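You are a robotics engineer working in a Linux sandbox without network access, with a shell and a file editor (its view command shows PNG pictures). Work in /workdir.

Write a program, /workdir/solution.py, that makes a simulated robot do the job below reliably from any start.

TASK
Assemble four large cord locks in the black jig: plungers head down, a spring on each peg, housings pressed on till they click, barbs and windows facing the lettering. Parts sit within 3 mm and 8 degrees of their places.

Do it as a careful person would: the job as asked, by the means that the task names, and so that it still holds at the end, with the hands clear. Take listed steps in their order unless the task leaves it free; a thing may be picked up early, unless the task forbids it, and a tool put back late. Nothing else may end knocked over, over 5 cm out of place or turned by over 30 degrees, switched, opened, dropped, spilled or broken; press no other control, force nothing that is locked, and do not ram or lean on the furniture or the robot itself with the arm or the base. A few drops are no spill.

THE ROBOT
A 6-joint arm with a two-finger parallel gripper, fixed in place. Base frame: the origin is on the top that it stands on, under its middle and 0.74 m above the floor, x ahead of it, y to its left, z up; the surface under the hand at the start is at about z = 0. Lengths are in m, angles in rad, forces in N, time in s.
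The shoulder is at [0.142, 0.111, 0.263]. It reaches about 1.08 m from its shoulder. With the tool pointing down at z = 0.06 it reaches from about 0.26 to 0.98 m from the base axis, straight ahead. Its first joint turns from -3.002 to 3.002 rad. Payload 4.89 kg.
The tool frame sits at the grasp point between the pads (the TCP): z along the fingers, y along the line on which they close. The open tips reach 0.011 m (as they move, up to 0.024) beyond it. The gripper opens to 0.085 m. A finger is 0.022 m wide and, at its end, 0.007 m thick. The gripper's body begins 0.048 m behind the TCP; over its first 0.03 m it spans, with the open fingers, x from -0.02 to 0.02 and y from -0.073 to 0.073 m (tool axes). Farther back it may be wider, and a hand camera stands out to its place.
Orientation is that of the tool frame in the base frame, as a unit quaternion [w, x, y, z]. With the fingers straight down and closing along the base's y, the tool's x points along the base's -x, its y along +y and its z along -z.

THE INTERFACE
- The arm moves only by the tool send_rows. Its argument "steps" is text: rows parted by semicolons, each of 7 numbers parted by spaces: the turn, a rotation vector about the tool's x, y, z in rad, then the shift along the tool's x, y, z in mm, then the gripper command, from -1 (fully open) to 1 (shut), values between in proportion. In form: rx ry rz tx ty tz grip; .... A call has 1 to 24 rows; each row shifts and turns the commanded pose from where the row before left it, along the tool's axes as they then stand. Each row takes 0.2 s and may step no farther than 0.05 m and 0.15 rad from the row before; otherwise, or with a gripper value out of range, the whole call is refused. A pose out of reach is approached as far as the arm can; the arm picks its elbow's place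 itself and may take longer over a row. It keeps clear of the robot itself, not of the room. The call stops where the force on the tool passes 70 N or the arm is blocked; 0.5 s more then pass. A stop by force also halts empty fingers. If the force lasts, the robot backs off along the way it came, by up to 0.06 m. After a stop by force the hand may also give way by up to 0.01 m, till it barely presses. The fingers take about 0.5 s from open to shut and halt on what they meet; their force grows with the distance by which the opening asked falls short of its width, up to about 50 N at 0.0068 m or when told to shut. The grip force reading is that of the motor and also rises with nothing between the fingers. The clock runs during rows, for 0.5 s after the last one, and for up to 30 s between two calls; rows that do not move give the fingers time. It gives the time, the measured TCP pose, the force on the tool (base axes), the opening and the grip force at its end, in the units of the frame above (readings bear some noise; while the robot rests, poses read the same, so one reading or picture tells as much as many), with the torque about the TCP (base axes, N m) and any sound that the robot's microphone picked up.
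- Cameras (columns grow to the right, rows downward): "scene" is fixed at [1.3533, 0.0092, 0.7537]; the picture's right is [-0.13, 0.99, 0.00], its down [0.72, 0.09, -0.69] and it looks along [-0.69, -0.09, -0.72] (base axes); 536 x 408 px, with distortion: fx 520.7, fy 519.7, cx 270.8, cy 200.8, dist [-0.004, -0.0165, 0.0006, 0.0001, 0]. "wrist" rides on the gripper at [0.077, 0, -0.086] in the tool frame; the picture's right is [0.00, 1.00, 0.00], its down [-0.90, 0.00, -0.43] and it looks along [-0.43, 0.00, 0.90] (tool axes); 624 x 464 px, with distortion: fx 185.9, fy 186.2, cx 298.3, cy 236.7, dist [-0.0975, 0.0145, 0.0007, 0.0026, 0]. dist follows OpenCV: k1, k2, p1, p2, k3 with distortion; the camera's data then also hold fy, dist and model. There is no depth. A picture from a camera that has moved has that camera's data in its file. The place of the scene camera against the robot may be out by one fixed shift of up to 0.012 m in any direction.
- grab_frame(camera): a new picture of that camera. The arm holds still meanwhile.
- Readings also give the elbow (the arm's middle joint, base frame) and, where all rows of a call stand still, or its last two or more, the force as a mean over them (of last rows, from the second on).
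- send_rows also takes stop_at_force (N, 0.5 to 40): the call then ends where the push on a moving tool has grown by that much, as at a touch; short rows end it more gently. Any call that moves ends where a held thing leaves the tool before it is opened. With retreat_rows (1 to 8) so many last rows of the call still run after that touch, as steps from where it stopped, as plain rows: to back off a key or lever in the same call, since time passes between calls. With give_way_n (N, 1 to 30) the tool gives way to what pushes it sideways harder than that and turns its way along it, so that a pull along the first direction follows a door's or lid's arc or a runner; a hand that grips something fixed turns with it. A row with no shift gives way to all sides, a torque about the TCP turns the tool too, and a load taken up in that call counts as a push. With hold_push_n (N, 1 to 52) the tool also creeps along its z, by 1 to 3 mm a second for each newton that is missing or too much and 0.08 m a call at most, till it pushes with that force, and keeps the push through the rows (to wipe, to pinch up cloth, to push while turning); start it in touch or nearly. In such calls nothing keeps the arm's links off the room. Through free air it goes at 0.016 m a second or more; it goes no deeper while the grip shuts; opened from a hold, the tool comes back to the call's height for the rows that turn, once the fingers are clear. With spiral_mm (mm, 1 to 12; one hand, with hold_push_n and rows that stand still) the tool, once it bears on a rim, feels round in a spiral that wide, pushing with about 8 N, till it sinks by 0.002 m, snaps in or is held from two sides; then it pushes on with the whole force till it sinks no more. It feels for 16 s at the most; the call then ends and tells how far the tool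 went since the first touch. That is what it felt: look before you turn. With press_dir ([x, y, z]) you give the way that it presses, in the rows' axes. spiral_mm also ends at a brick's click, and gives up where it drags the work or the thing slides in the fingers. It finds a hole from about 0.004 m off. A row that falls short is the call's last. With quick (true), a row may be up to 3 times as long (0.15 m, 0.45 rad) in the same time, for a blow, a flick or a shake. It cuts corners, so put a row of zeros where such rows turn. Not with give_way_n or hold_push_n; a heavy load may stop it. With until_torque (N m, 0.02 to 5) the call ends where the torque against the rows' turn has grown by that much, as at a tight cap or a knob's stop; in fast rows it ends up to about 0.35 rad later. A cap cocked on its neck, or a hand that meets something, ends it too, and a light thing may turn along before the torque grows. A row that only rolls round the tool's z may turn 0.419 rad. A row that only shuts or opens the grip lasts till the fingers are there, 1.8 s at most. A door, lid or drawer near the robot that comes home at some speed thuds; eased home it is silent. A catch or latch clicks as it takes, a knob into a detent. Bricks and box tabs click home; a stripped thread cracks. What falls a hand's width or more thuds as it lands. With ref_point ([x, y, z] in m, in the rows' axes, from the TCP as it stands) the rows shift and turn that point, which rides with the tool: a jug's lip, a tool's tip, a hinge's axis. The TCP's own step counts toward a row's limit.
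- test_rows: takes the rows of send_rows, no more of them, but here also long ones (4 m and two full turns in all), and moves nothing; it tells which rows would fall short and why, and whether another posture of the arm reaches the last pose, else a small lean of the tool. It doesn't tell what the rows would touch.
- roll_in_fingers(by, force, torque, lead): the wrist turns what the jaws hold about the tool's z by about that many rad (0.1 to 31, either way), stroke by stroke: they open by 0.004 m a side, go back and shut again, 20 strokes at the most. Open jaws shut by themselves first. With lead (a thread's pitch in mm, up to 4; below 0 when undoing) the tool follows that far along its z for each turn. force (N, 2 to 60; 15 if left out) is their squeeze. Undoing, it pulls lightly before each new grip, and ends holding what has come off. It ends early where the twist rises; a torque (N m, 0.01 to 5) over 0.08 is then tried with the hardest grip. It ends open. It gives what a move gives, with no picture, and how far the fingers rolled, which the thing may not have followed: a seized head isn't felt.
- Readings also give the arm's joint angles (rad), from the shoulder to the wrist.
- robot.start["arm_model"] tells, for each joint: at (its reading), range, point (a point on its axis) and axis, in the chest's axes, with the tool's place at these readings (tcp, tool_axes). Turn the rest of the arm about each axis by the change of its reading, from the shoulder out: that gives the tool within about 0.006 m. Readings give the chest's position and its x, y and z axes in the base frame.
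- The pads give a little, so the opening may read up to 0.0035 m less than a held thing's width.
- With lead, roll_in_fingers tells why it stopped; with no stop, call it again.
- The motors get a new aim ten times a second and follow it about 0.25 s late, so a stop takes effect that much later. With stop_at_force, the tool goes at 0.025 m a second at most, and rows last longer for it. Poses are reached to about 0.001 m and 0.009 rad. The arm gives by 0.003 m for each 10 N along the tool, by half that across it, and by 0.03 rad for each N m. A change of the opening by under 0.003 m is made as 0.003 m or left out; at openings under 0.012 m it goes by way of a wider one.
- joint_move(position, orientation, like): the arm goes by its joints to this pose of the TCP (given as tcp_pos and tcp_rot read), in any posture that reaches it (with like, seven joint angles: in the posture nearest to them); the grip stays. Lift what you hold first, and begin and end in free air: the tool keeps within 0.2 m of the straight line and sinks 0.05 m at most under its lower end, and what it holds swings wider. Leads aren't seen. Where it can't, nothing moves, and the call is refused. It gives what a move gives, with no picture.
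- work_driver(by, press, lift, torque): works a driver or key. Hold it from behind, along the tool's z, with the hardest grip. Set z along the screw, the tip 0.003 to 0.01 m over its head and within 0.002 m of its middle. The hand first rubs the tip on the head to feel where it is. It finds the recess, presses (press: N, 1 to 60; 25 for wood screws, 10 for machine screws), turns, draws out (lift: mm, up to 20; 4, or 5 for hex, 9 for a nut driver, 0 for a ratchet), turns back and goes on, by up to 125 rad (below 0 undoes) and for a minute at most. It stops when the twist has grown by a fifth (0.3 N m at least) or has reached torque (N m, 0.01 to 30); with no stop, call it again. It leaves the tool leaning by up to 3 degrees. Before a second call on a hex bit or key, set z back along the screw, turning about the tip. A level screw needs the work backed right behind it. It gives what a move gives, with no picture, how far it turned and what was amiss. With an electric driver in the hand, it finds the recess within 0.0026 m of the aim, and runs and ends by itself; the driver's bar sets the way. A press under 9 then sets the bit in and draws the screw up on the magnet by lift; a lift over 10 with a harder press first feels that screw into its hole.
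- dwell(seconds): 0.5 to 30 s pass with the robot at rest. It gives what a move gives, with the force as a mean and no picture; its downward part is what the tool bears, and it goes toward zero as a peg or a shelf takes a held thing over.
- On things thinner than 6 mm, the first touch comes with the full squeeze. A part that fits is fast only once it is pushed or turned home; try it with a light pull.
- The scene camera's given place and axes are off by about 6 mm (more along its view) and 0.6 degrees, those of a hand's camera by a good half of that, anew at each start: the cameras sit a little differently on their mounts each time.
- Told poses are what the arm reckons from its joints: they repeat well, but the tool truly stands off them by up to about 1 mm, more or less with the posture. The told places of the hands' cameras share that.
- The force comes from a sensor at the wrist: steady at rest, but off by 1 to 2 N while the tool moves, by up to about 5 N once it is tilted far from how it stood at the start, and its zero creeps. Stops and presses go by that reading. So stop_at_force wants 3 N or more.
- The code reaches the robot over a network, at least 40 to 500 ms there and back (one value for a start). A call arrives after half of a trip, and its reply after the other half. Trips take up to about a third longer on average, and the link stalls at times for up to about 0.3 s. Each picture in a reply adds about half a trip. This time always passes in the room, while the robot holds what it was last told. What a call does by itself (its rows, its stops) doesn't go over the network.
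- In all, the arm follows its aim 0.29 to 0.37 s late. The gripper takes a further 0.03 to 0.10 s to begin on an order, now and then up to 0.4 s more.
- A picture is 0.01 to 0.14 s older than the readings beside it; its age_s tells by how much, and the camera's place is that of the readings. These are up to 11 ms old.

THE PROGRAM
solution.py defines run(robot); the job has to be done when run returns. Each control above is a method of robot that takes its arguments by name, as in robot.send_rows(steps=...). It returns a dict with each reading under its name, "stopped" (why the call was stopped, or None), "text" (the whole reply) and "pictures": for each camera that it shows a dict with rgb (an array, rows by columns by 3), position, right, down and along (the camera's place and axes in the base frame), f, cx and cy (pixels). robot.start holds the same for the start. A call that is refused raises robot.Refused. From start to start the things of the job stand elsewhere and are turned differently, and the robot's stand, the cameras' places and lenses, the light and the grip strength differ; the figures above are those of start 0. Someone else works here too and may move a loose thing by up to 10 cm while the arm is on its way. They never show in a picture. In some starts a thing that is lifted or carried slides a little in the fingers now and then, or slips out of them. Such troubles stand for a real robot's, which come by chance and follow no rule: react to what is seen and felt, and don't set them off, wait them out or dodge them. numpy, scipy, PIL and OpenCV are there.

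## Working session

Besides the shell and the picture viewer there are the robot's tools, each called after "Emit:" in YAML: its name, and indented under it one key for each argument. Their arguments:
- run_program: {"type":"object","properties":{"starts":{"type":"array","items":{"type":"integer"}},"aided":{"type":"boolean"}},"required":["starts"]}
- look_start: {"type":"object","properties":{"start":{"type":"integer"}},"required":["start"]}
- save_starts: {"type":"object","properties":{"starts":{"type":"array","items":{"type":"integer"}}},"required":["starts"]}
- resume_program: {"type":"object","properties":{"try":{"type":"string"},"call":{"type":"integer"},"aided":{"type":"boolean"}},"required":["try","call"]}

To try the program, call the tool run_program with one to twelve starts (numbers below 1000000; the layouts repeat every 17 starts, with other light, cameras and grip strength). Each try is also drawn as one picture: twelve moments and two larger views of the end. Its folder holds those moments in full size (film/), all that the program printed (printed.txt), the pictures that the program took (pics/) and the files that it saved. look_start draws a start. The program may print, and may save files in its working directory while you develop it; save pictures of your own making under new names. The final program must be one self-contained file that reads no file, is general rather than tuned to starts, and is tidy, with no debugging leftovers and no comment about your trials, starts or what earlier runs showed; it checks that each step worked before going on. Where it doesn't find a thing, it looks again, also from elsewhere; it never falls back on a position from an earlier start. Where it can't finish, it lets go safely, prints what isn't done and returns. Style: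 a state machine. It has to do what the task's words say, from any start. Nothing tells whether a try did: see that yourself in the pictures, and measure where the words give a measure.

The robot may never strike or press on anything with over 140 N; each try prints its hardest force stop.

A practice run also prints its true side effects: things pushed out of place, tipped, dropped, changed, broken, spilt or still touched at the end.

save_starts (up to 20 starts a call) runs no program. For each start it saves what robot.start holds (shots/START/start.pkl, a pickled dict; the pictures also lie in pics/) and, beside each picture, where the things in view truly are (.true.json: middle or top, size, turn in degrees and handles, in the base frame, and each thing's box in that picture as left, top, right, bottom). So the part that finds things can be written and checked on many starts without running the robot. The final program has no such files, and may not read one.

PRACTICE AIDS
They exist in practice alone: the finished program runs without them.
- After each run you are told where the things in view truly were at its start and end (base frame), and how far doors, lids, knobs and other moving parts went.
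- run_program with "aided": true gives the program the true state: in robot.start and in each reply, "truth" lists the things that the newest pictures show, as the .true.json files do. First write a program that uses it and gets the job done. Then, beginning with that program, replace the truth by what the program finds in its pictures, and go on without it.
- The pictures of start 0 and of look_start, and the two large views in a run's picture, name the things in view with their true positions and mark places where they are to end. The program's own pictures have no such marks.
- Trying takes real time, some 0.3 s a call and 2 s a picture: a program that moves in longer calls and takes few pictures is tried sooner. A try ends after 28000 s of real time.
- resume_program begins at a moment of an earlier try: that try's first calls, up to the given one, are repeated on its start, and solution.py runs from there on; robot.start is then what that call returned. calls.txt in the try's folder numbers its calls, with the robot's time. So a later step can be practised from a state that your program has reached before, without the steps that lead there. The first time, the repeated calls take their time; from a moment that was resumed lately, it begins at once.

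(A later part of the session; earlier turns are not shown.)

```bash
cd /workdir && cat src/e_fit.py && cat src/a_geometry.py
```

```text
# ---------------------------------------------------------------- fitting shapes to pictures

@dataclass
class Edges:
    """Outline points of a shape in one view, with how far outward the picture has each edge."""
    points: np.ndarray
    outward: np.ndarray
    offset: np.ndarray
    pixel: np.ndarray
    weight: np.ndarray


def find_edges(view, shape, pose, reach, boxes=()):
    """Searches across the shape's outline, so far to either side, for the step in the picture."""
    points, outward = shape.outline(carry(inverse(pose), view.eye))
    points, outward = carry(pose, points), outward @ pose[:3, :3].T
    uv = view.project(points)
    keep = view.framed(uv, 5) & ~view.hidden(points + 0.5 * MM * outward, boxes)
    points, outward, uv = points[keep], outward[keep], uv[keep]
    if not keep.any():
        return Edges(points, outward, *np.zeros((3, 0)))
    sight = unit(points - view.eye)
    along = unit(view.project(points + 0.2 * MM * np.cross(sight, outward)) - uv)
    stride = view.project(points + 0.2 * MM * outward) - uv
    stride -= (stride * along).sum(1, keepdims=True) * along
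    pixel = 0.2 * MM / np.linalg.norm(stride, axis=1)
    span = np.maximum(reach / pixel, 1.5)
    count = int(2 * min(span.max(), 30)) + 7
    steps = np.arange(-count, count + 1) * 0.5
    line = uv[:, None] + steps[:, None] * unit(stride)[:, None]
    profile = sum(sample(view.channel(shape.channel), line + side * along[:, None]) for side in (-0.8, 0, 0.8)) / 3
    drop = -ndimage.gaussian_filter1d(profile, 1.6, axis=1, order=1, mode="nearest") * 6
    peak = (drop >= np.roll(drop, 1, 1)) & (drop >= np.roll(drop, -1, 1)) & (np.abs(steps) <= span[:, None] + 0.5)
    peak[:, [0, -1]] = False
    merit = np.where(peak, np.sqrt(np.maximum(drop, 0)) * np.exp(-0.5 * (steps / span[:, None]) ** 2), 0)
    best, rows = np.clip(merit.argmax(1), 1, 2 * count - 1), np.arange(len(points))
    left, top, right = (drop[rows, best + k] for k in (-1, 0, 1))
    place = steps[best] + 0.5 * np.clip(0.5 * (right - left) / np.maximum(2 * top - left - right, 1e-6), -1, 1)
    weight = ramp(top, 0.5 * shape.contrast, 2 * shape.contrast) * (merit.max(1) > 0)
    return Edges(points, outward, place * pixel, pixel, weight)


def edge_equations(edges, pivot, slack):
    """Weighted rows of a least-squares problem for a nudge about the pivot."""
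    noise = np.hypot(0.5 * edges.pixel, 0.15 * MM)
    weight = np.sqrt(edges.weight / (1 + (edges.offset / np.maximum(slack, 1.2 * noise)) ** 2) ** 1.5) / noise
    rows = np.c_[edges.outward, np.cross(edges.points - pivot, edges.outward)]
    return rows * weight[:, None], edges.offset * weight


def agreement(found):
    """The share of outline points that have an edge where the shape puts them."""
    hits = np.concatenate([np.minimum(2 * e.weight, 1) * np.exp(-0.5 * (e.offset / np.hypot(0.7 * e.pixel, 0.3 * MM)) ** 2)
                           for e in found])
    return float(hits.sum() / (len(hits) + 3))


def fit_pose(shape, pose, views, spread, reaches=(3, 2, 1.5, 1, 1, 1), boxes=(), anchor=None, axes=np.eye(3)):
    """Moves a shape onto its edges. It may stray from the anchor by about the spread: three shifts, three turns."""
    anchor = pose if anchor is None else anchor
    prior = np.kron(np.eye(2), axes.T) / np.asarray(spread)[:, None]
    for reach in np.array(reaches) * MM:
        found = [find_edges(view, shape, pose, reach, boxes) for view in views]
        rows, values = zip(*(edge_equations(edges, pose[:3, 3], reach / 2.5) for edges in found))
        step = np.linalg.lstsq(np.vstack([*rows, 3 * prior]), np.concatenate([*values, 3 * prior @ gap(pose, anchor)]),
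                               rcond=None)[0]
        pose = nudge(pose, step)
    return Thing(shape, pose, agreement([find_edges(view, shape, pose, 1.5 * MM, boxes) for view in views]))


def mark_contrasts(mark, pose, views, boxes):
    """The mark's contrast in each view that shows its place."""
    contrasts = []
    for view in views:
        if mark.shows_from(unit(carry(inverse(pose), view.eye))):
            bright, dark = (view.look_up("light", carry(pose, points), boxes) for points in (mark.bright, mark.dark))
            contrasts.append(np.log(bright + 0.05).mean() - np.log(dark + 0.05).mean())
    return [contrast for contrast in contrasts if np.isfinite(contrast)]


def read_marks(part, views, boxes):
    """Flips a part's pose the way that its marks tell. Gives the lead of that way over the next best."""
    votes = []
    for flip in part.shape.flips:
        votes.append(sum(np.clip((contrast - mark.threshold) / mark.scale, -1, 2) for mark in part.shape.marks
                         for contrast in mark_contrasts(mark, part.pose @ flip, views, boxes)))
    part.pose = part.pose @ part.shape.flips[int(np.argmax(votes))]
    return np.diff(np.sort(votes))[-1]


def spread_of(sideways, upward, leaning, turning):
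    return np.array([sideways * MM, sideways * MM, upward * MM, leaning * DEG, leaning * DEG, turning * DEG])


def calibrate(mount, things, views, reaches):
    """Fits the camera's place on the hand together with the poses of things, given as [shape, pose, spread]."""
    anchors = [pose for _, pose, _ in things]
    size = 6 * len(things) + 6
    for reach in np.array(reaches) * MM:
        stiffness = 1 / np.r_[[4 * MM] * 3, [0.4 * DEG] * 3]
        matrix = [np.c_[np.zeros((6, size - 6)), np.diag(stiffness)]]
        values = [stiffness * gap(mount.offset, np.eye(4))]
        for index, (shape, pose, spread) in enumerate(things):
            matrix.append(np.zeros((6, size)))
            matrix[-1][:, 6 * index:6 * index + 6] = np.diag(3 / spread)
            values.append(3 / spread * gap(pose, anchors[index]))
            for view in views:
                edges = find_edges(view, shape, pose, reach)
                rows, offsets = edge_equations(edges, pose[:3, 3], reach / 2.5)
                matrix.append(np.zeros((len(rows), size)))
                matrix[-1][:, 6 * index:6 * index + 6] = rows
                matrix[-1][:, -6:] = -edge_equations(edges, view.eye, reach / 2.5)[0] @ np.kron(np.eye(2), view.pose[:3, :3])
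                values.append(offsets)
        step = np.linalg.lstsq(np.vstack(matrix), np.concatenate(values), rcond=None)[0]
        for index, thing in enumerate(things):
            thing[1] = nudge(thing[1], step[6 * index:6 * index + 6])
        mount.correct(step[-6:])


"""Assembles four cord locks in the jig: plungers, then springs, then housings.

Lengths are in metres; a pose is a 4 x 4 matrix in the robot's base frame.
"""
from dataclasses import dataclass, field
from enum import Enum, auto
from functools import cached_property, lru_cache
from itertools import product
from typing import Callable

import cv2
import numpy as np
from scipy import ndimage
from scipy.optimize import least_squares
from scipy.spatial import cKDTree
from scipy.spatial.transform import Rotation

MM = 0.001
DEG = np.pi / 180
EX, EY, EZ = np.eye(3)


# ---------------------------------------------------------------- geometry

def unit(v):
    v = np.asarray(v, float)
    return v / np.maximum(np.sqrt(np.einsum("...i,...i", v, v)), 1e-12)[..., None]


def shift(x=0.0, y=0.0, z=0.0):
    pose = np.eye(4)
    pose[:3, 3] = x, y, z
    return pose


def turn(rotvec):
    pose = np.eye(4)
    pose[:3, :3] = cv2.Rodrigues(np.asarray(rotvec, float))[0]
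    return pose


def frame(axes, origin):
    pose = np.eye(4)
    pose[:3, :3], pose[:3, 3] = axes, origin
    return pose


def inverse(pose):
    return frame(pose[:3, :3].T, -pose[:3, 3] @ pose[:3, :3])


def carry(pose, points):
    return np.asarray(points, float) @ pose[:3, :3].T + pose[:3, 3]


def rotvec_of(matrix):
    return Rotation.from_matrix(matrix[:3, :3]).as_rotvec()


def nudge(pose, step):
    """The pose turned about its own origin by step[3:] and shifted by step[:3]."""
    return frame(turn(step[3:])[:3, :3] @ pose[:3, :3], pose[:3, 3] + step[:3])


def raised(pose, height):
    return shift(0, 0, height) @ pose


def gap(start, end):
    """The step that nudges one pose onto another."""
    return np.r_[end[:3, 3] - start[:3, 3], rotvec_of(end[:3, :3] @ start[:3, :3].T)]


def apart(first, second):
    """The level distance between places."""
    return np.linalg.norm((first - second)[..., :2], axis=-1)


def heading(pose):
    return np.arctan2(pose[1, 0], pose[0, 0])


def slant(direction):
    """The angle from the vertical."""
    return np.arccos(np.clip(direction[2], -1, 1))


def on_table(x, y, yaw, z=0.0):
    return shift(x, y, z) @ turn(EZ * yaw)


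def tool_pose(position, yaw, tilt=0.0):
    """Fingers down, the camera looking towards yaw; a tilt swings the fingers that way too."""
    return shift(*position) @ turn(EZ * yaw) @ turn(EY * (np.pi - tilt))


class Box:
    def __init__(self, pose, low, high):
        low, high = np.asarray(low, float), np.asarray(high, float)
        self.pose = pose @ shift(*(low + high) / 2)
        self.half = np.abs(high - low) / 2

    def local(self, points):
        return (points - self.pose[:3, 3]) @ self.pose[:3, :3]

    def corners(self):
        return carry(self.pose, (np.indices((2, 2, 2)).reshape(3, -1).T * 2 - 1) * self.half)

    def distance(self, points):
        x, y, z = (np.abs(along) - half for along, half in zip(np.moveaxis(self.local(points), -1, 0), self.half))
        outside = np.sqrt(np.maximum(x, 0) ** 2 + np.maximum(y, 0) ** 2 + np.maximum(z, 0) ** 2)
        return outside + np.minimum(np.maximum(np.maximum(x, y), z), 0)

    def hides(self, eye, points):
        """Which of the points lie behind or in the box, seen from the eye."""
        enter, leave = 0.0, 1.0
        for start, end, half in zip(self.local(eye), np.moveaxis(self.local(points), -1, 0), self.half):
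            way = end - start + 1e-12
            a, b = (-half - start) / way, (half - start) / way
            enter, leave = np.maximum(enter, np.minimum(a, b)), np.minimum(leave, np.maximum(a, b))
        return enter < leave
```

```bash
cd /workdir && cat src/g_plan.py && grep -n "HOUSING\b" src/d_shapes.py && sed -n '/^class Thing/,$p' src/d_shapes.py | head -80
```

```text
# ---------------------------------------------------------------- planning among the things

TRAVEL_HEIGHT = 0.065
STEEPEST_TOOL = 62 * DEG


@dataclass
class Grasp:
    """A way to hold a part: its pose in the tool frame, and from where the hand comes."""
    held: np.ndarray
    width: float
    away: np.ndarray
    cost: float
    opening: float = 0.0

    def tool(self, part_pose):
        return part_pose @ inverse(self.held)


def grasp_at(part, grip, side, pitch, across, depth):
    """The grip's point lies so far across the pads and so far behind their tips. None if that is too near their edge."""
    closing = side * part.pose[:3, :3] @ grip.axis
    down = unit(closing * closing[2] - EZ)
    tool = (frame(np.c_[np.cross(closing, down), closing, down], carry(part.pose, grip.point))
            @ turn(EY * pitch) @ shift(-across, 0, depth - tip_reach(grip.width)))
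    held = inverse(tool) @ part.pose
    stagger = np.abs(held[:3, :3] @ grip.stagger)
    margin = min(depth - stagger[2], 11 * MM - abs(across) - stagger[0])
    if margin < grip.margin:
        return None
    cost = grip.cost + 2.0 * grip.margin / margin + 0.02 * abs(across) / MM + 0.5 * slant(-tool[:3, 2])
    return Grasp(held, grip.width, -down, cost)


def straight_grasps(part):
    """The grasps from straight above by which an upright part goes into the jig."""
    grip = part.shape.grips[0]
    return [grasp_at(part, grip, side, 0.0, 0.0, grip.depths[0]) for side in (1, -1)]


def all_grasps(part):
    grasps = []
    for grip, side in product(part.shape.grips, (1, -1)):
        if abs(part.pose[2, :3] @ grip.axis) > 0.8:
            continue
        for pitch in np.array([0, 12, 25, 35, 45, 55, -12, -25, -35, -45, -55]) * DEG:
            for across, depth in product(np.array([0, 3, 5, 6.5, 8, 9.2, -3, -5, -6.5, -8, -9.2]) * MM, grip.depths):
                grasp = grasp_at(part, grip, side, pitch, across, depth)
                if grasp and stands_clear(grasp.tool(part.pose), grip.width, part.ground + 0.35 * MM):
                    grasps.append(grasp)
    return grasps


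def stands_clear(tool, opening, height):
    return slant(-tool[:3, 2]) < STEEPEST_TOOL and underside(tool, opening) > height


def set_down_options(part, rests):
    """Cost, grasp and index of the rest, for the grasps that can set the part down in one of these attitudes."""
    options = []
    for grasp, (index, rest) in product(all_grasps(part), enumerate(rests)):
        tool = grasp.tool(rest)
        if stands_clear(tool, grasp.width, -1.3 * MM) and stands_clear(tool, grasp.width + 12 * MM, -1.3 * MM):
            drop = max(0.0, 0.5 - underside(tool, grasp.width) / MM)
            options.append((grasp.cost + 0.25 * drop + 0.5 * slant(-tool[:3, 2]), grasp, index))
    return sorted(options, key=lambda option: option[0])


def onward_grasps(part):
    """The grasps by which a part that rests so is best taken next."""
    if part.upright:
        return straight_grasps(part)
    return [grasp for _, grasp, _ in set_down_options(part, part.shape.upright())[:2]]


class Bench:
    """What is known to stand on the table, and the room that it leaves the arm."""

    def __init__(self, linkage):
        self.linkage = linkage
        self.jig = None
        self.locks = [Lock(slot) for slot in SLOTS]
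        self.racks, self.loose, self.walls, self.failed_picks, self.bumps = [], [], [], [], []
        self.clutter = self.spots = self.used_spots = np.zeros((0, 3))
        self.bulk_map = None

    def bulk_distance(self, points):
        """How far these points lie from the nearest bulky thing."""
        plan, distances = self.bulk_map
        return sample(distances, plan.cells(points))

    @property
    def blocks(self):
        return [self.jig, *self.racks] if self.jig else []

    @property
    def fitted(self):
        return [part for lock in self.locks for part in lock.parts]

    @property
    def checked(self):
        return [part for lock in self.locks if not lock.doubtful for part in lock.parts]

    @property
    def spring_rack(self):
        return next((rack for rack in self.racks if rack.shape is SPRING_RACK), None)

    def pins(self):
        """The poses of springs on the rack's pins."""
        rack = self.spring_rack
        return [rack.pose @ on_table(x, 0, np.pi / 2, SPRING_RACK.size[2] + SPRING.half[2]) for x in PINS] if rack else []

    def on_pin(self, spring):
        return any(apart(spring.place, pin[:3, 3]) < 3 * MM for pin in self.pins())

    def seat(self, lock, shape):
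        """Where a part belongs: the plunger in the slot, the others over the plunger as it was measured."""
        place = carry(self.jig.pose, (lock.slot, 0, 0)) if shape is PLUNGER else lock.parts[0].place
        return on_table(*place[:2], heading(self.jig.pose), shape.seat_height)

    def lies_on(self, lock, part):
        """Whether a loose part reaches into the space above a lock's slot."""
        space = Box(self.jig.pose @ shift(lock.slot), (-0.026, -0.017, 0.023), (0.026, 0.017, 0.08))
        return space.distance(part.points()).min() < 0

    def boxes(self):
        return [box for block in self.blocks for box in block.boxes()]

    def floor(self, plan):
        """The height of the surface in each cell."""
        heights = np.zeros(plan.shape)
        for block in self.blocks:
            heights[block.boxes()[0].distance(plan.at(1 * MM)) < 0] = block.shape.size[2]
        return heights

    def floors_near(self, point, margin):
        """The heights of the surfaces that something near this point may rest on."""
        near = [block for block in self.blocks if block.boxes()[0].distance(np.r_[point[:2], 5 * MM]) < margin]
        return [0.0] + [floor for block in near for floor in block.shape.floors]

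    def ground_under(self, part):
        lowest = part.points()[:, 2].min()
        return max([0.0] + [floor for floor in self.floors_near(part.place, 2 * MM) if floor < lowest + 2 * MM])

    def open_table(self, plan, margin):
        """The cells around the jig and in the arm's range that keep this margin from bulky things."""
        return np.all([self.bulk_distance(plan.points) > margin + 5 * MM, np.linalg.norm(plan.points, axis=-1) > 0.27,
                       apart(plan.points, self.jig.place) < 0.42, *(wall.distance(plan.points) > 0 for wall in self.walls)], 0)

    def cloud(self, without=None):
        things = [thing for thing in self.blocks + self.loose + self.fitted if thing is not without]
        return np.concatenate([self.clutter, *(thing.points() for thing in things)])

    def surroundings(self, part):
        """The points that a hand may meet at a part: neither its ground nor what is inside it."""
        cloud = self.cloud(without=part)
        cloud = cloud[(apart(cloud, part.place) < 0.3) & (cloud[:, 2] > part.ground + 0.5 * MM)]
        return cloud[~part.shape.solid(carry(inverse(part.pose), cloud))]

    def room(self, tool, opening, cloud):
        """The hand's least distance from the things, up to 30 mm; below zero where the arm cannot stand so."""
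        if not self.linkage.reaches(tool) or any(apart(tool[:3, 3], bump) < 0.03 and tool[2, 3] < bump[2] + 0.025 for bump in self.bumps):
            return -1.0
        boxes, corners = hand_bulk(opening)
        centres, radii = self.linkage.spheres(tool)
        room = min(30 * MM, (centres[:, 2] - radii).min() - 0.035)
        for wall in self.walls:
            room = min(room, wall.distance(carry(tool, corners)).min() - 6 * MM, (wall.distance(centres) - radii).min() - 0.015)
        cloud = cloud[cloud[:, 2] > underside(tool, opening) - room]
        tall = cloud[cloud[:, 2] > 0.06]
        if len(tall):
            room = min(room, (np.linalg.norm(tall - centres[:, None], axis=-1) - radii[:, None]).min() - 0.01)
        local = (cloud - tool[:3, 3]) @ tool[:3, :3]
        local = local[((local > corners.min(0) - room) & (local < corners.max(0) + room)).all(1)]
        return min([room] + [box.distance(local).min() for box in boxes if len(local)])

    def route(self, start, goal, opening, overhang):
        """Waypoints up, across and down, as low as the things on the way allow; None if there is no such way."""
        cloud = self.cloud()
        for level in TRAVEL_HEIGHT + overhang + np.array([0, 0.02, 0.05, 0.09, 0.15, 0.24]):
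            ends = [raised(pose, max(0.0, level - underside(pose, opening))) for pose in (start, goal)]
            if all(underside(pose, opening) > TRAVEL_HEIGHT + overhang - 5 * MM
                   and self.room(pose, opening, cloud + EZ * overhang) > 8 * MM for pose in self.linkage.path(*ends)):
                return [*ends, goal]
        return None

    def viewpoint(self, target, eye, yaw, lowest):
        """A tool pose that shows the target from as near to the eye as can be, the camera turned towards yaw."""
        cloud, sight = self.cloud(), eye - target
        steps = lattice((-0.6,) * 3, (0.6,) * 3, 0.15).reshape(-1, 3)
        along = steps @ unit(sight)
        strays = np.hypot(np.linalg.norm(steps - np.outer(along, unit(sight)), axis=1), np.where(along > 0, 0.5, 2) * along)
        stances = list(product(np.arange(-150, 181, 30) * DEG, np.array([0, 12, 25, 38, -12, -25, -38]) * DEG))
        axes = np.array([(tool_pose((0, 0, 0), yaw + swing, tilt) @ CAMERA_IN_TOOL)[:3, :3] for swing, tilt in stances])
        eyes = eye + steps * np.linalg.norm(sight)
        x, y, z = np.einsum("ei,sij->jes", target - eyes, axes)
        shown = (np.abs(x) < 1.05 * z) & (y > -0.8 * z) & (y < 0.02 * z)
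        costs = strays[:, None] + [0.06 * abs(swing) + 0.12 * abs(tilt) for swing, tilt in stances]
        for e, s in np.argwhere(shown)[np.argsort(costs[shown])]:
            tool = frame(axes[s], eyes[e]) @ inverse(CAMERA_IN_TOOL)
            if (underside(tool, FULL_OPENING) > lowest and self.linkage.reaches(raised(tool, 0.06))
                    and self.room(tool, FULL_OPENING, cloud) > 14 * MM):
                return tool
        return None

    def approach_room(self, part, grasp, cloud):
        """Picks the opening for a grasp, and gives the room that the hand has on its way in; less where it has failed."""
        tool = grasp.tool(part.pose)
        if not self.linkage.reaches(raised(tool, 0.08)):
            return -1.0
        rooms = {}
        closed = self.room(tool, grasp.width, cloud)
        if min(self.room(tool @ shift(slip), grasp.width, part.points()) for slip in (-1.5 * MM, 1.5 * MM)) < -0.8 * MM:
            return -1.0
        for opening in grasp.width + np.array([12, 8, 5.5]) * MM:
            if closed > -3 * MM and underside(tool, opening) > part.ground + 0.3 * MM:
                poses = [nudge(tool, np.r_[grasp.away * back, 0, 0, 0]) for back in (0, 0.012, 0.035)]
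                rooms[opening] = min(closed, *(self.room(pose, opening, cloud) for pose in poses),
                                     1 * MM + self.room(tool, opening, part.points()))
        grasp.opening = max(rooms, key=rooms.get, default=0.0)
        failures = sum(np.linalg.norm((tool - failed)[:3, 3]) < 7 * MM
                       and np.abs((tool * failed)[:3, 1:3].sum(0)).min() > np.cos(14 * DEG) for failed in self.failed_picks)
        return rooms.get(grasp.opening, -1.0) - 2.5 * MM * failures

    def best_transfer(self, part, options, destination, least_room):
        """Of the options (cost, grasp, way to rest), the cheapest for which there is room at both ends."""
        cloud = self.surroundings(part)
        best, least, refused = None, np.inf, 0
        for cost, grasp, rest in sorted(options, key=lambda option: option[0])[:1200]:
            if cost >= least or refused > 12:
                break
            room = self.approach_room(part, grasp, cloud)
            cost += 0.5 * max(0.0, 4 - room / MM)
            if room > least_room and cost < least:
                target = destination(grasp, rest)
                if target is None:
                    refused += 1
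                else:
                    best, least = (grasp, target), cost
        return best

    def free_place(self, part, grasp, rest, onward=()):
        """Where the held part can be set down in this attitude, with space all around it and for the onward grasps."""
        cloud = self.cloud(without=part)
        distances = cKDTree(cloud[:, :2]).query(self.spots[:, :2])[0]
        uses = (apart(self.spots[:, None], self.used_spots) < 0.015).sum(1)
        costs = (apart(self.spots, part.place) + 0.5 * apart(self.spots, self.jig.place)
                 + 8 * np.maximum(0.07 - distances, 0) + 0.02 * uses)
        roll = self.linkage.roll(grasp.tool(part.pose))

        def roomy(grasp, target):
            return all(self.room(raised(grasp.tool(target), height), grasp.width + 12 * MM, cloud) > 10 * MM
                       for height in (0, 0.04, 0.09))

        spots = self.spots[np.argsort(costs)]
        for spot in [*spots[:12], *spots[12:200:10]]:
            targets = [on_table(*spot[:2], yaw) @ rest for yaw in np.arange(0, 360, 20) * DEG]
            for target in sorted(targets, key=lambda pose: abs(self.linkage.roll(grasp.tool(pose)) - roll / 2)):
                if roomy(grasp, target) and (not onward or any(roomy(later, target) for later in onward)):
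                    return target
        return None

    def plan_set_down(self, part, rests, least_room):
        """A grasp and a free place that bring the part into one of these attitudes."""
        onward = [onward_grasps(Thing(part.shape, rest)) for rest in rests]
        return self.best_transfer(part, set_down_options(part, rests),
                                  lambda grasp, index: self.free_place(part, grasp, rests[index], onward[index]), least_room)

    def plan_move(self, part):
        """A way to stand the part up on a free spot or, failing that, to lay it there."""
        return (self.plan_set_down(part, part.shape.upright(), 1.5 * MM)
                or self.plan_set_down(part, part.shape.flat(), -1 * MM))

    def plan_fitting(self, part, seat):
        """A grasp and a pose that bring the part to its seat. Only a spring may be fitted by a slanting hand."""
        cloud, pose = self.cloud(without=part), part.pose
        seats = [seat @ seat_turn for seat_turn in part.shape.seat_turns]

        def seat_with_room(grasp, seat):
            tool = grasp.tool(seat)
            roomy = all(self.room(raised(tool, height), opening, cloud) > 0.4 * MM
                        for height, opening in ((0, grasp.width), (0, grasp.opening), (0.05, grasp.opening)))
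            return seat if roomy else None

        for grasps, twin in product([straight_grasps] * part.upright + [all_grasps] * (part.shape is SPRING), part.shape.twins):
            part.pose = pose @ twin
            options = [(grasp.cost + 0.5 * slant(-tool[:3, 2]) + 0.02 * abs(self.linkage.roll(tool)), grasp, seat)
                       for grasp, seat in product(grasps(part), seats) for tool in [grasp.tool(seat)]
                       if slant(-tool[:3, 2]) < STEEPEST_TOOL]
            plan = self.best_transfer(part, options, seat_with_room, (1.5 if grasps is straight_grasps else 0.8) * MM)
            if plan:
                return plan
        part.pose = pose
        return None


321:PLUNGER, SPRING, HOUSING = Plunger(), Spring(), Housing()
328:ORDER = (PLUNGER, SPRING, HOUSING)
class Thing:
    shape: Shape
    pose: np.ndarray
    agreement: float = 0.0
    merit: float = 0.0
    ground: float = 0.0
    passed_over: bool = False

    @property
    def place(self):
        return self.pose[:3, 3]

    @property
    def upright(self):
        return bool(slant(self.pose[:3, 2]) < 6 * DEG)

    def levelled(self):
        """The nearest pose in which a plunger or housing stands or lies on its ground."""
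        rest = min(self.shape.upright() + self.shape.flat(), key=lambda rest: np.linalg.norm(rest[2, :3] - self.pose[2, :3]))
        return on_table(*self.place[:2], heading(self.pose), self.ground) @ rest

    def off_level(self):
        return np.abs(self.points() - carry(self.levelled(), self.shape.skin)).max()

    def points(self):
        return carry(self.pose, self.shape.skin)

    def boxes(self):
        return [Box(self.pose, low, high) for low, high in self.shape.spans]


LIKELY, SURE = 0.58, 0.7
SLOTS = np.array([-78, -26, 26, 78]) * MM
SLOT_LENGTH = 33 * MM
PINS = np.array([-57, -19, 19, 57]) * MM

PLUNGER, SPRING, HOUSING = Plunger(), Spring(), Housing()
JIG = Block("jig", "black", (0.6, 0.9), (211.6, 38.4, 22), [((-128, -12, 0), (128, 12, 5))], ledges=[16, 30])
SPRING_RACK = Block("spring rack", "red", (0.2, 0.6), (150, 30, 14),
                    posts=[((x - 1, -1, 14), (x + 1, 1, 24)) for x in PINS / MM])
PLUNGER_RACK = Block("plunger rack", "wood", (0.1, 0.35), (184, 30, 14))
HOUSING_RACK = Block("housing rack", "wood", (0.1, 0.35), (210, 30, 10),
                     [((x - 15, -3, 10), (x + 15, 3, 21)) for x in SLOTS / MM])
ORDER = (PLUNGER, SPRING, HOUSING)


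@dataclass(eq=False)
class Lock:
    """What has been put together in one slot of the jig. It is doubtful till its top part has been checked."""
    slot: float
    parts: list = field(default_factory=list)
    doubtful: bool = False
    clicked: bool = False
    given_up: bool = False
    vain_presses: int = 0

    @property
    def lacking(self):
        return ORDER[len(self.parts):]
```

```bash
cd /workdir && grep -n "checked\|fitted\|doubtful\|clicked" src/*.py | cut -c1-200; sed -n '/^def find_parts/,$p' src/f_scene.py; sed -n '/^class Housing/,/^@dataclass/p' src/d_shapes.py
```

```text
src/d_shapes.py:333:    """What has been put together in one slot of the jig. It is doubtful till its top part has been checked."""
src/d_shapes.py:336:    doubtful: bool = False
src/d_shapes.py:337:    clicked: bool = False
src/f_scene.py:200:    def fitted(self, shape, pose, leaning):
src/f_scene.py:208:        return [self.fitted(shape, pose, leaning) for shape in (PLUNGER, HOUSING)
src/f_scene.py:213:    """For each cell, how much the views agree on something white above it that is not a checked lock."""
src/f_scene.py:221:    for part in bench.checked:
src/f_scene.py:235:        patches = [WhitePatch(spot + EZ * (ground + 0.012), ground, views, bench.boxes(), found + bench.checked)
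src/f_scene.py:239:        things += [patch.fitted(part.shape, part.pose, part.off_level() > 2 * MM) for patch in patches[:1] for part in bench.loose
src/f_scene.py:250:            if not any(part.shape is thing.shape and apart(part.place, thing.place) < 5 * MM for part in bench.fitted)
src/f_springs.py:70:    known = bench.fitted + [part for part in bench.loose if (bench.on_pin(part) if part.shape is SPRING else part.merit > LIKELY)]
src/g_plan.py:97:    def fitted(self):
src/g_plan.py:101:    def checked(self):
src/g_plan.py:102:        return [part for lock in self.locks if not lock.doubtful for part in lock.parts]
src/g_plan.py:151:        things = [thing for thing in self.blocks + self.loose + self.fitted if thing is not without]
src/g_plan.py:275:        """A grasp and a pose that bring the part to its seat. Only a spring may be fitted by a slanting hand."""
src/h_look.py:138:        self.note_parts(find_parts(self.table_plan(3 * MM), views, bench, self.thorough) + bench.fitted)
src/h_look.py:139:        if sum(part.shape is SPRING for part in bench.loose + bench.fitted) < len(SLOTS):
src/h_look.py:153:        bench.loose += [part for part in parts if part not in bench.fitted]
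src/j_job.py:69:        """Maps the table anew, with close views of doubtful locks. After vain surveys it looks harder."""
src/j_job.py:72:        views += worker.lock_views([lock for lock in self.bench.locks if lock.doubtful or self.vain_surveys > 1])
src/j_job.py:89:        locks = [lock for lock in bench.locks if not lock.clicked and not lock.given_up]
src/j_job.py:92:        lock = self.lock = min(locks, key=lambda lock: (not lock.doubtful, bool(lock.lacking), len(lock.parts)))
src/j_job.py:96:            self.part, lock.doubtful = in_the_way[0], True
src/j_job.py:98:        if lock.doubtful:
src/j_job.py:166:        wanted = not self.lock.doubtful and self.part.shape in self.lock.lacking[:1]
src/j_job.py:180:                lock.doubtful = True
src/j_job.py:181:                lock.clicked = self.part.shape is HOUSING and self.arm.snaps > snaps
src/j_job.py:189:        lock.doubtful, self.vain_surveys = False, 0
src/j_job.py:195:        self.lock.doubtful, self.lock.vain_presses = True, 0
src/j_job.py:206:        lock.clicked = self.worker.press(lock.parts[-1])
src/j_job.py:207:        if not lock.clicked:
src/j_job.py:208:            lock.doubtful = True
src/j_job.py:223:            if not lock.clicked:
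def find_parts(plan, views, bench, thorough):
    """The white parts that lie loose on the plan. Leaning poses are tried beside known things or, if thorough, anywhere."""
    white, found = white_map(plan, views, bench), []
    for _ in range(24):
        cell = np.unravel_index(white.argmax(), white.shape)
        if white[cell] < 0.2:
            break
        spot = plan.points[cell]
        white[apart(plan.points, spot) < 14 * MM] = 0
        patches = [WhitePatch(spot + EZ * (ground + 0.012), ground, views, bench.boxes(), found + bench.checked)
                   for ground in bench.floors_near(spot, 0.0)]
        patches = [patch for patch in patches if patch.views]
        things = [thing for patch in patches for thing in patch.fits(leaning=False)]
        things += [patch.fitted(part.shape, part.pose, part.off_level() > 2 * MM) for patch in patches[:1] for part in bench.loose
                   if part.shape is not SPRING and apart(part.place, spot) < 14 * MM]
        props = bench.blocks + [part for part in found + bench.loose if part.merit > LIKELY]
        propped = any(apart(prop.points(), spot).min() < 22 * MM for prop in props)
        if (thorough or propped) and all(thing.merit < 0.78 for thing in things):
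            things += [thing for patch in patches for thing in patch.fits(leaning=True)]
        thing = max(things, key=lambda thing: thing.merit, default=None)
        if thing and thing.merit > 0.35:
            found.append(thing)
            white[plan.footprint(thing.points(), 9 * MM)] = 0
    return [thing for thing in found
            if not any(part.shape is thing.shape and apart(part.place, thing.place) < 5 * MM for part in bench.fitted)
            and not any(thing.merit < min(other.merit, LIKELY) and apart(other.place, thing.place) < 14 * MM for other in found)]


class Housing(Part):
    """A pebble with its mouth on -z and its window on -y."""
    name = "housing"
    half = np.array([21.4, 7.1, 13.85]) * MM
    SQUARENESS = (2.55, 4.5)
    HOLES, HOLE_RADIUS = (-9 * MM, 9 * MM), 4.55 * MM
    grips = [grip(EY, 13.7, (0, 0, 0), [6, 4], 4), grip(EX, 43.2, (0, 0, 0), [3, 3.5, 4.5, 6], 2.9),
             grip(EZ, 27.8, (0, 0, 0), [3, 4.5, 6], 2.9, cost=0.3)]
    flips = [np.eye(4), turn(EZ * np.pi), turn(EX * np.pi), turn(EY * np.pi)]
    looks = [[(0, -42), (0, 0), (0, 42)], [(0, 52), (0, -52)]]
    seat_height, entry, seat_play, seat_force = 38 * MM, 27 * MM, 5 * MM, 4
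    search = [(0, 0), (2.5, 0), (-2.5, 0), (0, 1.3), (0, -1.3), (5, 0), (-5, 0)]

    def __init__(self):
        super().__init__()
        for angle in np.arange(16) * np.pi / 8:
            radial = np.array([np.cos(angle), 0, np.sin(angle)])
            for x in self.HOLES:
                for side in (1, -1):
                    point = self.on_face(*(EX * x + self.HOLE_RADIUS * radial)[::2], side)
                    self.rim = np.concatenate([self.rim, [[point, side * EY, -radial]]])
        self.sample_volume()
        for angle in np.array([18, -18, 36, -36]) * DEG:
            axis = turn(EY * angle)[:3, 0]
            touch = self.support(axis) / MM
            self.grips = self.grips + [grip(axis, 2 * touch @ axis, (0, 0, 0), [4.5, 6], 2.9, 1.0, touch - (touch @ axis) * axis)]
        z = np.linspace(-7.5, -4, 8) * MM
        window = Mark(np.r_[self.on_face(-3 * MM, z, -1), self.on_face(3 * MM, z, -1)], self.on_face(0.0, z, -1),
                      lambda to_eye: to_eye[1] < -0.45 and abs(to_eye[0]) < 0.5, threshold=0.25, scale=0.3)
        mouth = Mark(self.on_rim(5.2, -5.2), self.on_rim(1, -1), lambda to_eye: to_eye[2] < -0.88, threshold=0.2, scale=0.4)
        lips = [Mark(self.on_rim(4.4 * side), self.on_rim(6 * side, 2.3 * side),
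                     lambda to_eye, side=side: -0.88 < to_eye[2] < -0.4 and side * to_eye[1] > 0, threshold=0.12, scale=0.2)
                for side in (1, -1)]
        self.marks = [window, mouth, *lips]

    def on_rim(self, *levels):
        """Points along the side with the mouth, so many millimetres off the middle plane."""
        p, q = self.SQUARENESS
        x, y = np.array(list(product([-11, -9, -7, -5, -3, 3, 5, 7, 9, 11], levels))).T * MM
        z = ((1 - np.abs(y / self.half[1]) ** q) ** (p / q) - np.abs(x / self.half[0]) ** p) ** (1 / p)
        return np.c_[x, y, -z * self.half[2]]

    def on_face(self, x, z, side):
        p, q = self.SQUARENESS
        radius = (np.abs(x / self.half[0]) ** p + np.abs(z / self.half[2]) ** p) ** (1 / p)
        return np.stack(np.broadcast_arrays(x, side * self.half[1] * (1 - radius ** q) ** (1 / q), z), -1)

    def solid(self, points):
        p, q = self.SQUARENESS
        x, y, z = np.moveaxis(np.abs(points / self.half).astype(np.float32), -1, 0)
        bored = np.hypot(np.abs(points[..., 0]) - self.HOLES[1], points[..., 2]) < self.HOLE_RADIUS
        return ((x ** p + z ** p) ** (q / p) + y ** q < 1) & ~bored

    def support(self, directions):
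        """The points of the pebble that lie farthest in these directions."""
        p, q = (n / (n - 1) for n in self.SQUARENESS)
        x, y, z = np.moveaxis(np.abs(directions * self.half) + 1e-12, -1, 0)
        flat = (x ** p + z ** p) ** (1 / p)
        whole = (flat ** q + y ** q) ** (1 / q)
        scale = (flat / whole) ** (q - 1)
        point = np.stack([scale * (x / flat) ** (p - 1), (y / whole) ** (q - 1), scale * (z / flat) ** (p - 1)], -1)
        return point * self.half * np.sign(directions)

    def outline(self, eye):
        across = unit(np.cross(eye, np.eye(3)[np.argmin(np.abs(eye))]))
        angles = np.arange(192)[:, None] * np.pi / 96
        outward = np.cos(angles) * across + np.sin(angles) * unit(np.cross(eye, across))
        for _ in range(3):
            points = self.support(outward)
            sight = unit(points - eye)
            outward = unit(outward - (outward * sight).sum(1, keepdims=True) * sight)
        run = np.cumsum(np.linalg.norm(points - np.roll(points, 1, 0), axis=1))
        even = np.unique(np.searchsorted(run, np.linspace(0, run[-1], 72, endpoint=False)))
        rim, face, wall = self.rim.transpose(1, 0, 2)
        sight = unit(rim - eye)
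        a, b = (face * sight).sum(1), (wall * sight).sum(1)
        near = (a < -0.35) & (b > 0.05)
        into_hole = unit(b[near, None] * face[near] - a[near, None] * wall[near])
        return np.r_[points[even], rim[near]], np.r_[outward[even], into_hole]


class Spring(Part):
    name = "spring"
    half = np.array([2.2, 2.2, 9.0]) * MM
    grips = [grip(EY, 4.3, (0, 0, 5), [4, 2, 1.2], 1.1), grip(EY, 4.3, (0, 0, 7), [2, 1.2], 1.1, cost=0.5),
             grip(EY, 4.3, (0, 0, 4), [0.6], 0.6, cost=0.3), grip(EZ, 18, (0, 0, 0), [1.5, 1.2], 1, cost=1.5)]
    twins = [turn(EZ * yaw * DEG) for yaw in (0, 90, 45, 135)] + [turn(EY * np.pi)]
    seat_turns = [turn(EZ * yaw * DEG) for yaw in (0, 180, 90, 270)]
    looks = [[(0, -27), (0, 0), (0, 27)], [(27, 0), (-27, 0)]]
    seat_height, entry, seat_play, seat_force = 38.5 * MM, 15 * MM, 5 * MM, 4
    search = [(0, 0), (1.3, 0), (-1.3, 0), (0, 1.2), (0, -1.2), (2.6, 0), (-2.6, 0),
              (1.3, 1.2), (1.3, -1.2), (-1.3, 1.2), (-1.3, -1.2), (3.9, 0), (-3.9, 0)]

    def __init__(self):
        super().__init__()
        angles = np.arange(20) * np.pi / 10
        self.add_prism(np.c_[np.cos(angles), np.sin(angles), 0 * angles] * self.half[0], -self.half[2], self.half[2], EZ, 1 * MM)
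        self.sample_volume()

    def flat(self):
        return [shift(0, 0, self.half[0]) @ turn(EY * side * np.pi / 2) for side in (1, -1)]

    def solid(self, points):
        return (np.hypot(points[..., 0], points[..., 1]) < self.half[0]) & (np.abs(points[..., 2]) < self.half[2])


class Block(Shape):
    """A long box on the table, origin under its middle.

    Its colour is a channel that rises through the tone on it. Extras are smaller boxes (low and high corner) on it,
    posts are such boxes too thin to hide anything, and ledges are other heights at which a part can rest there.
    """

    def __init__(self, name, colour, tone, size, extras=(), posts=(), ledges=()):
        super().__init__()
        self.name, self.colour, self.tone, self.contrast = name, colour, tone, (tone[1] - tone[0]) / 2
        self.channel = "light" if colour == "wood" else colour
        self.size = np.array(size) * MM
        self.floors = np.array([size[2], *ledges]) * MM
        corners = np.array([(1, 1, 0), (-1, 1, 0), (-1, -1, 0), (1, -1, 0)]) * self.size / 2
        self.add_prism(corners, 0.0, self.size[2], EZ, 2.5 * MM, caps=(False, True))
        self.spans = [(corners[2], corners[0] + EZ * self.size[2]), *np.array(extras) * MM]
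        grids = [lattice(low, high, 2 * MM) for low, high in [*self.spans, *np.array(posts) * MM]]
        self.skin = np.concatenate([face.reshape(-1, 3) for grid in grids
                                    for face in (grid[:, :, -1], grid[[0, -1]], grid[:, [0, -1]])])


@dataclass(eq=False)
```

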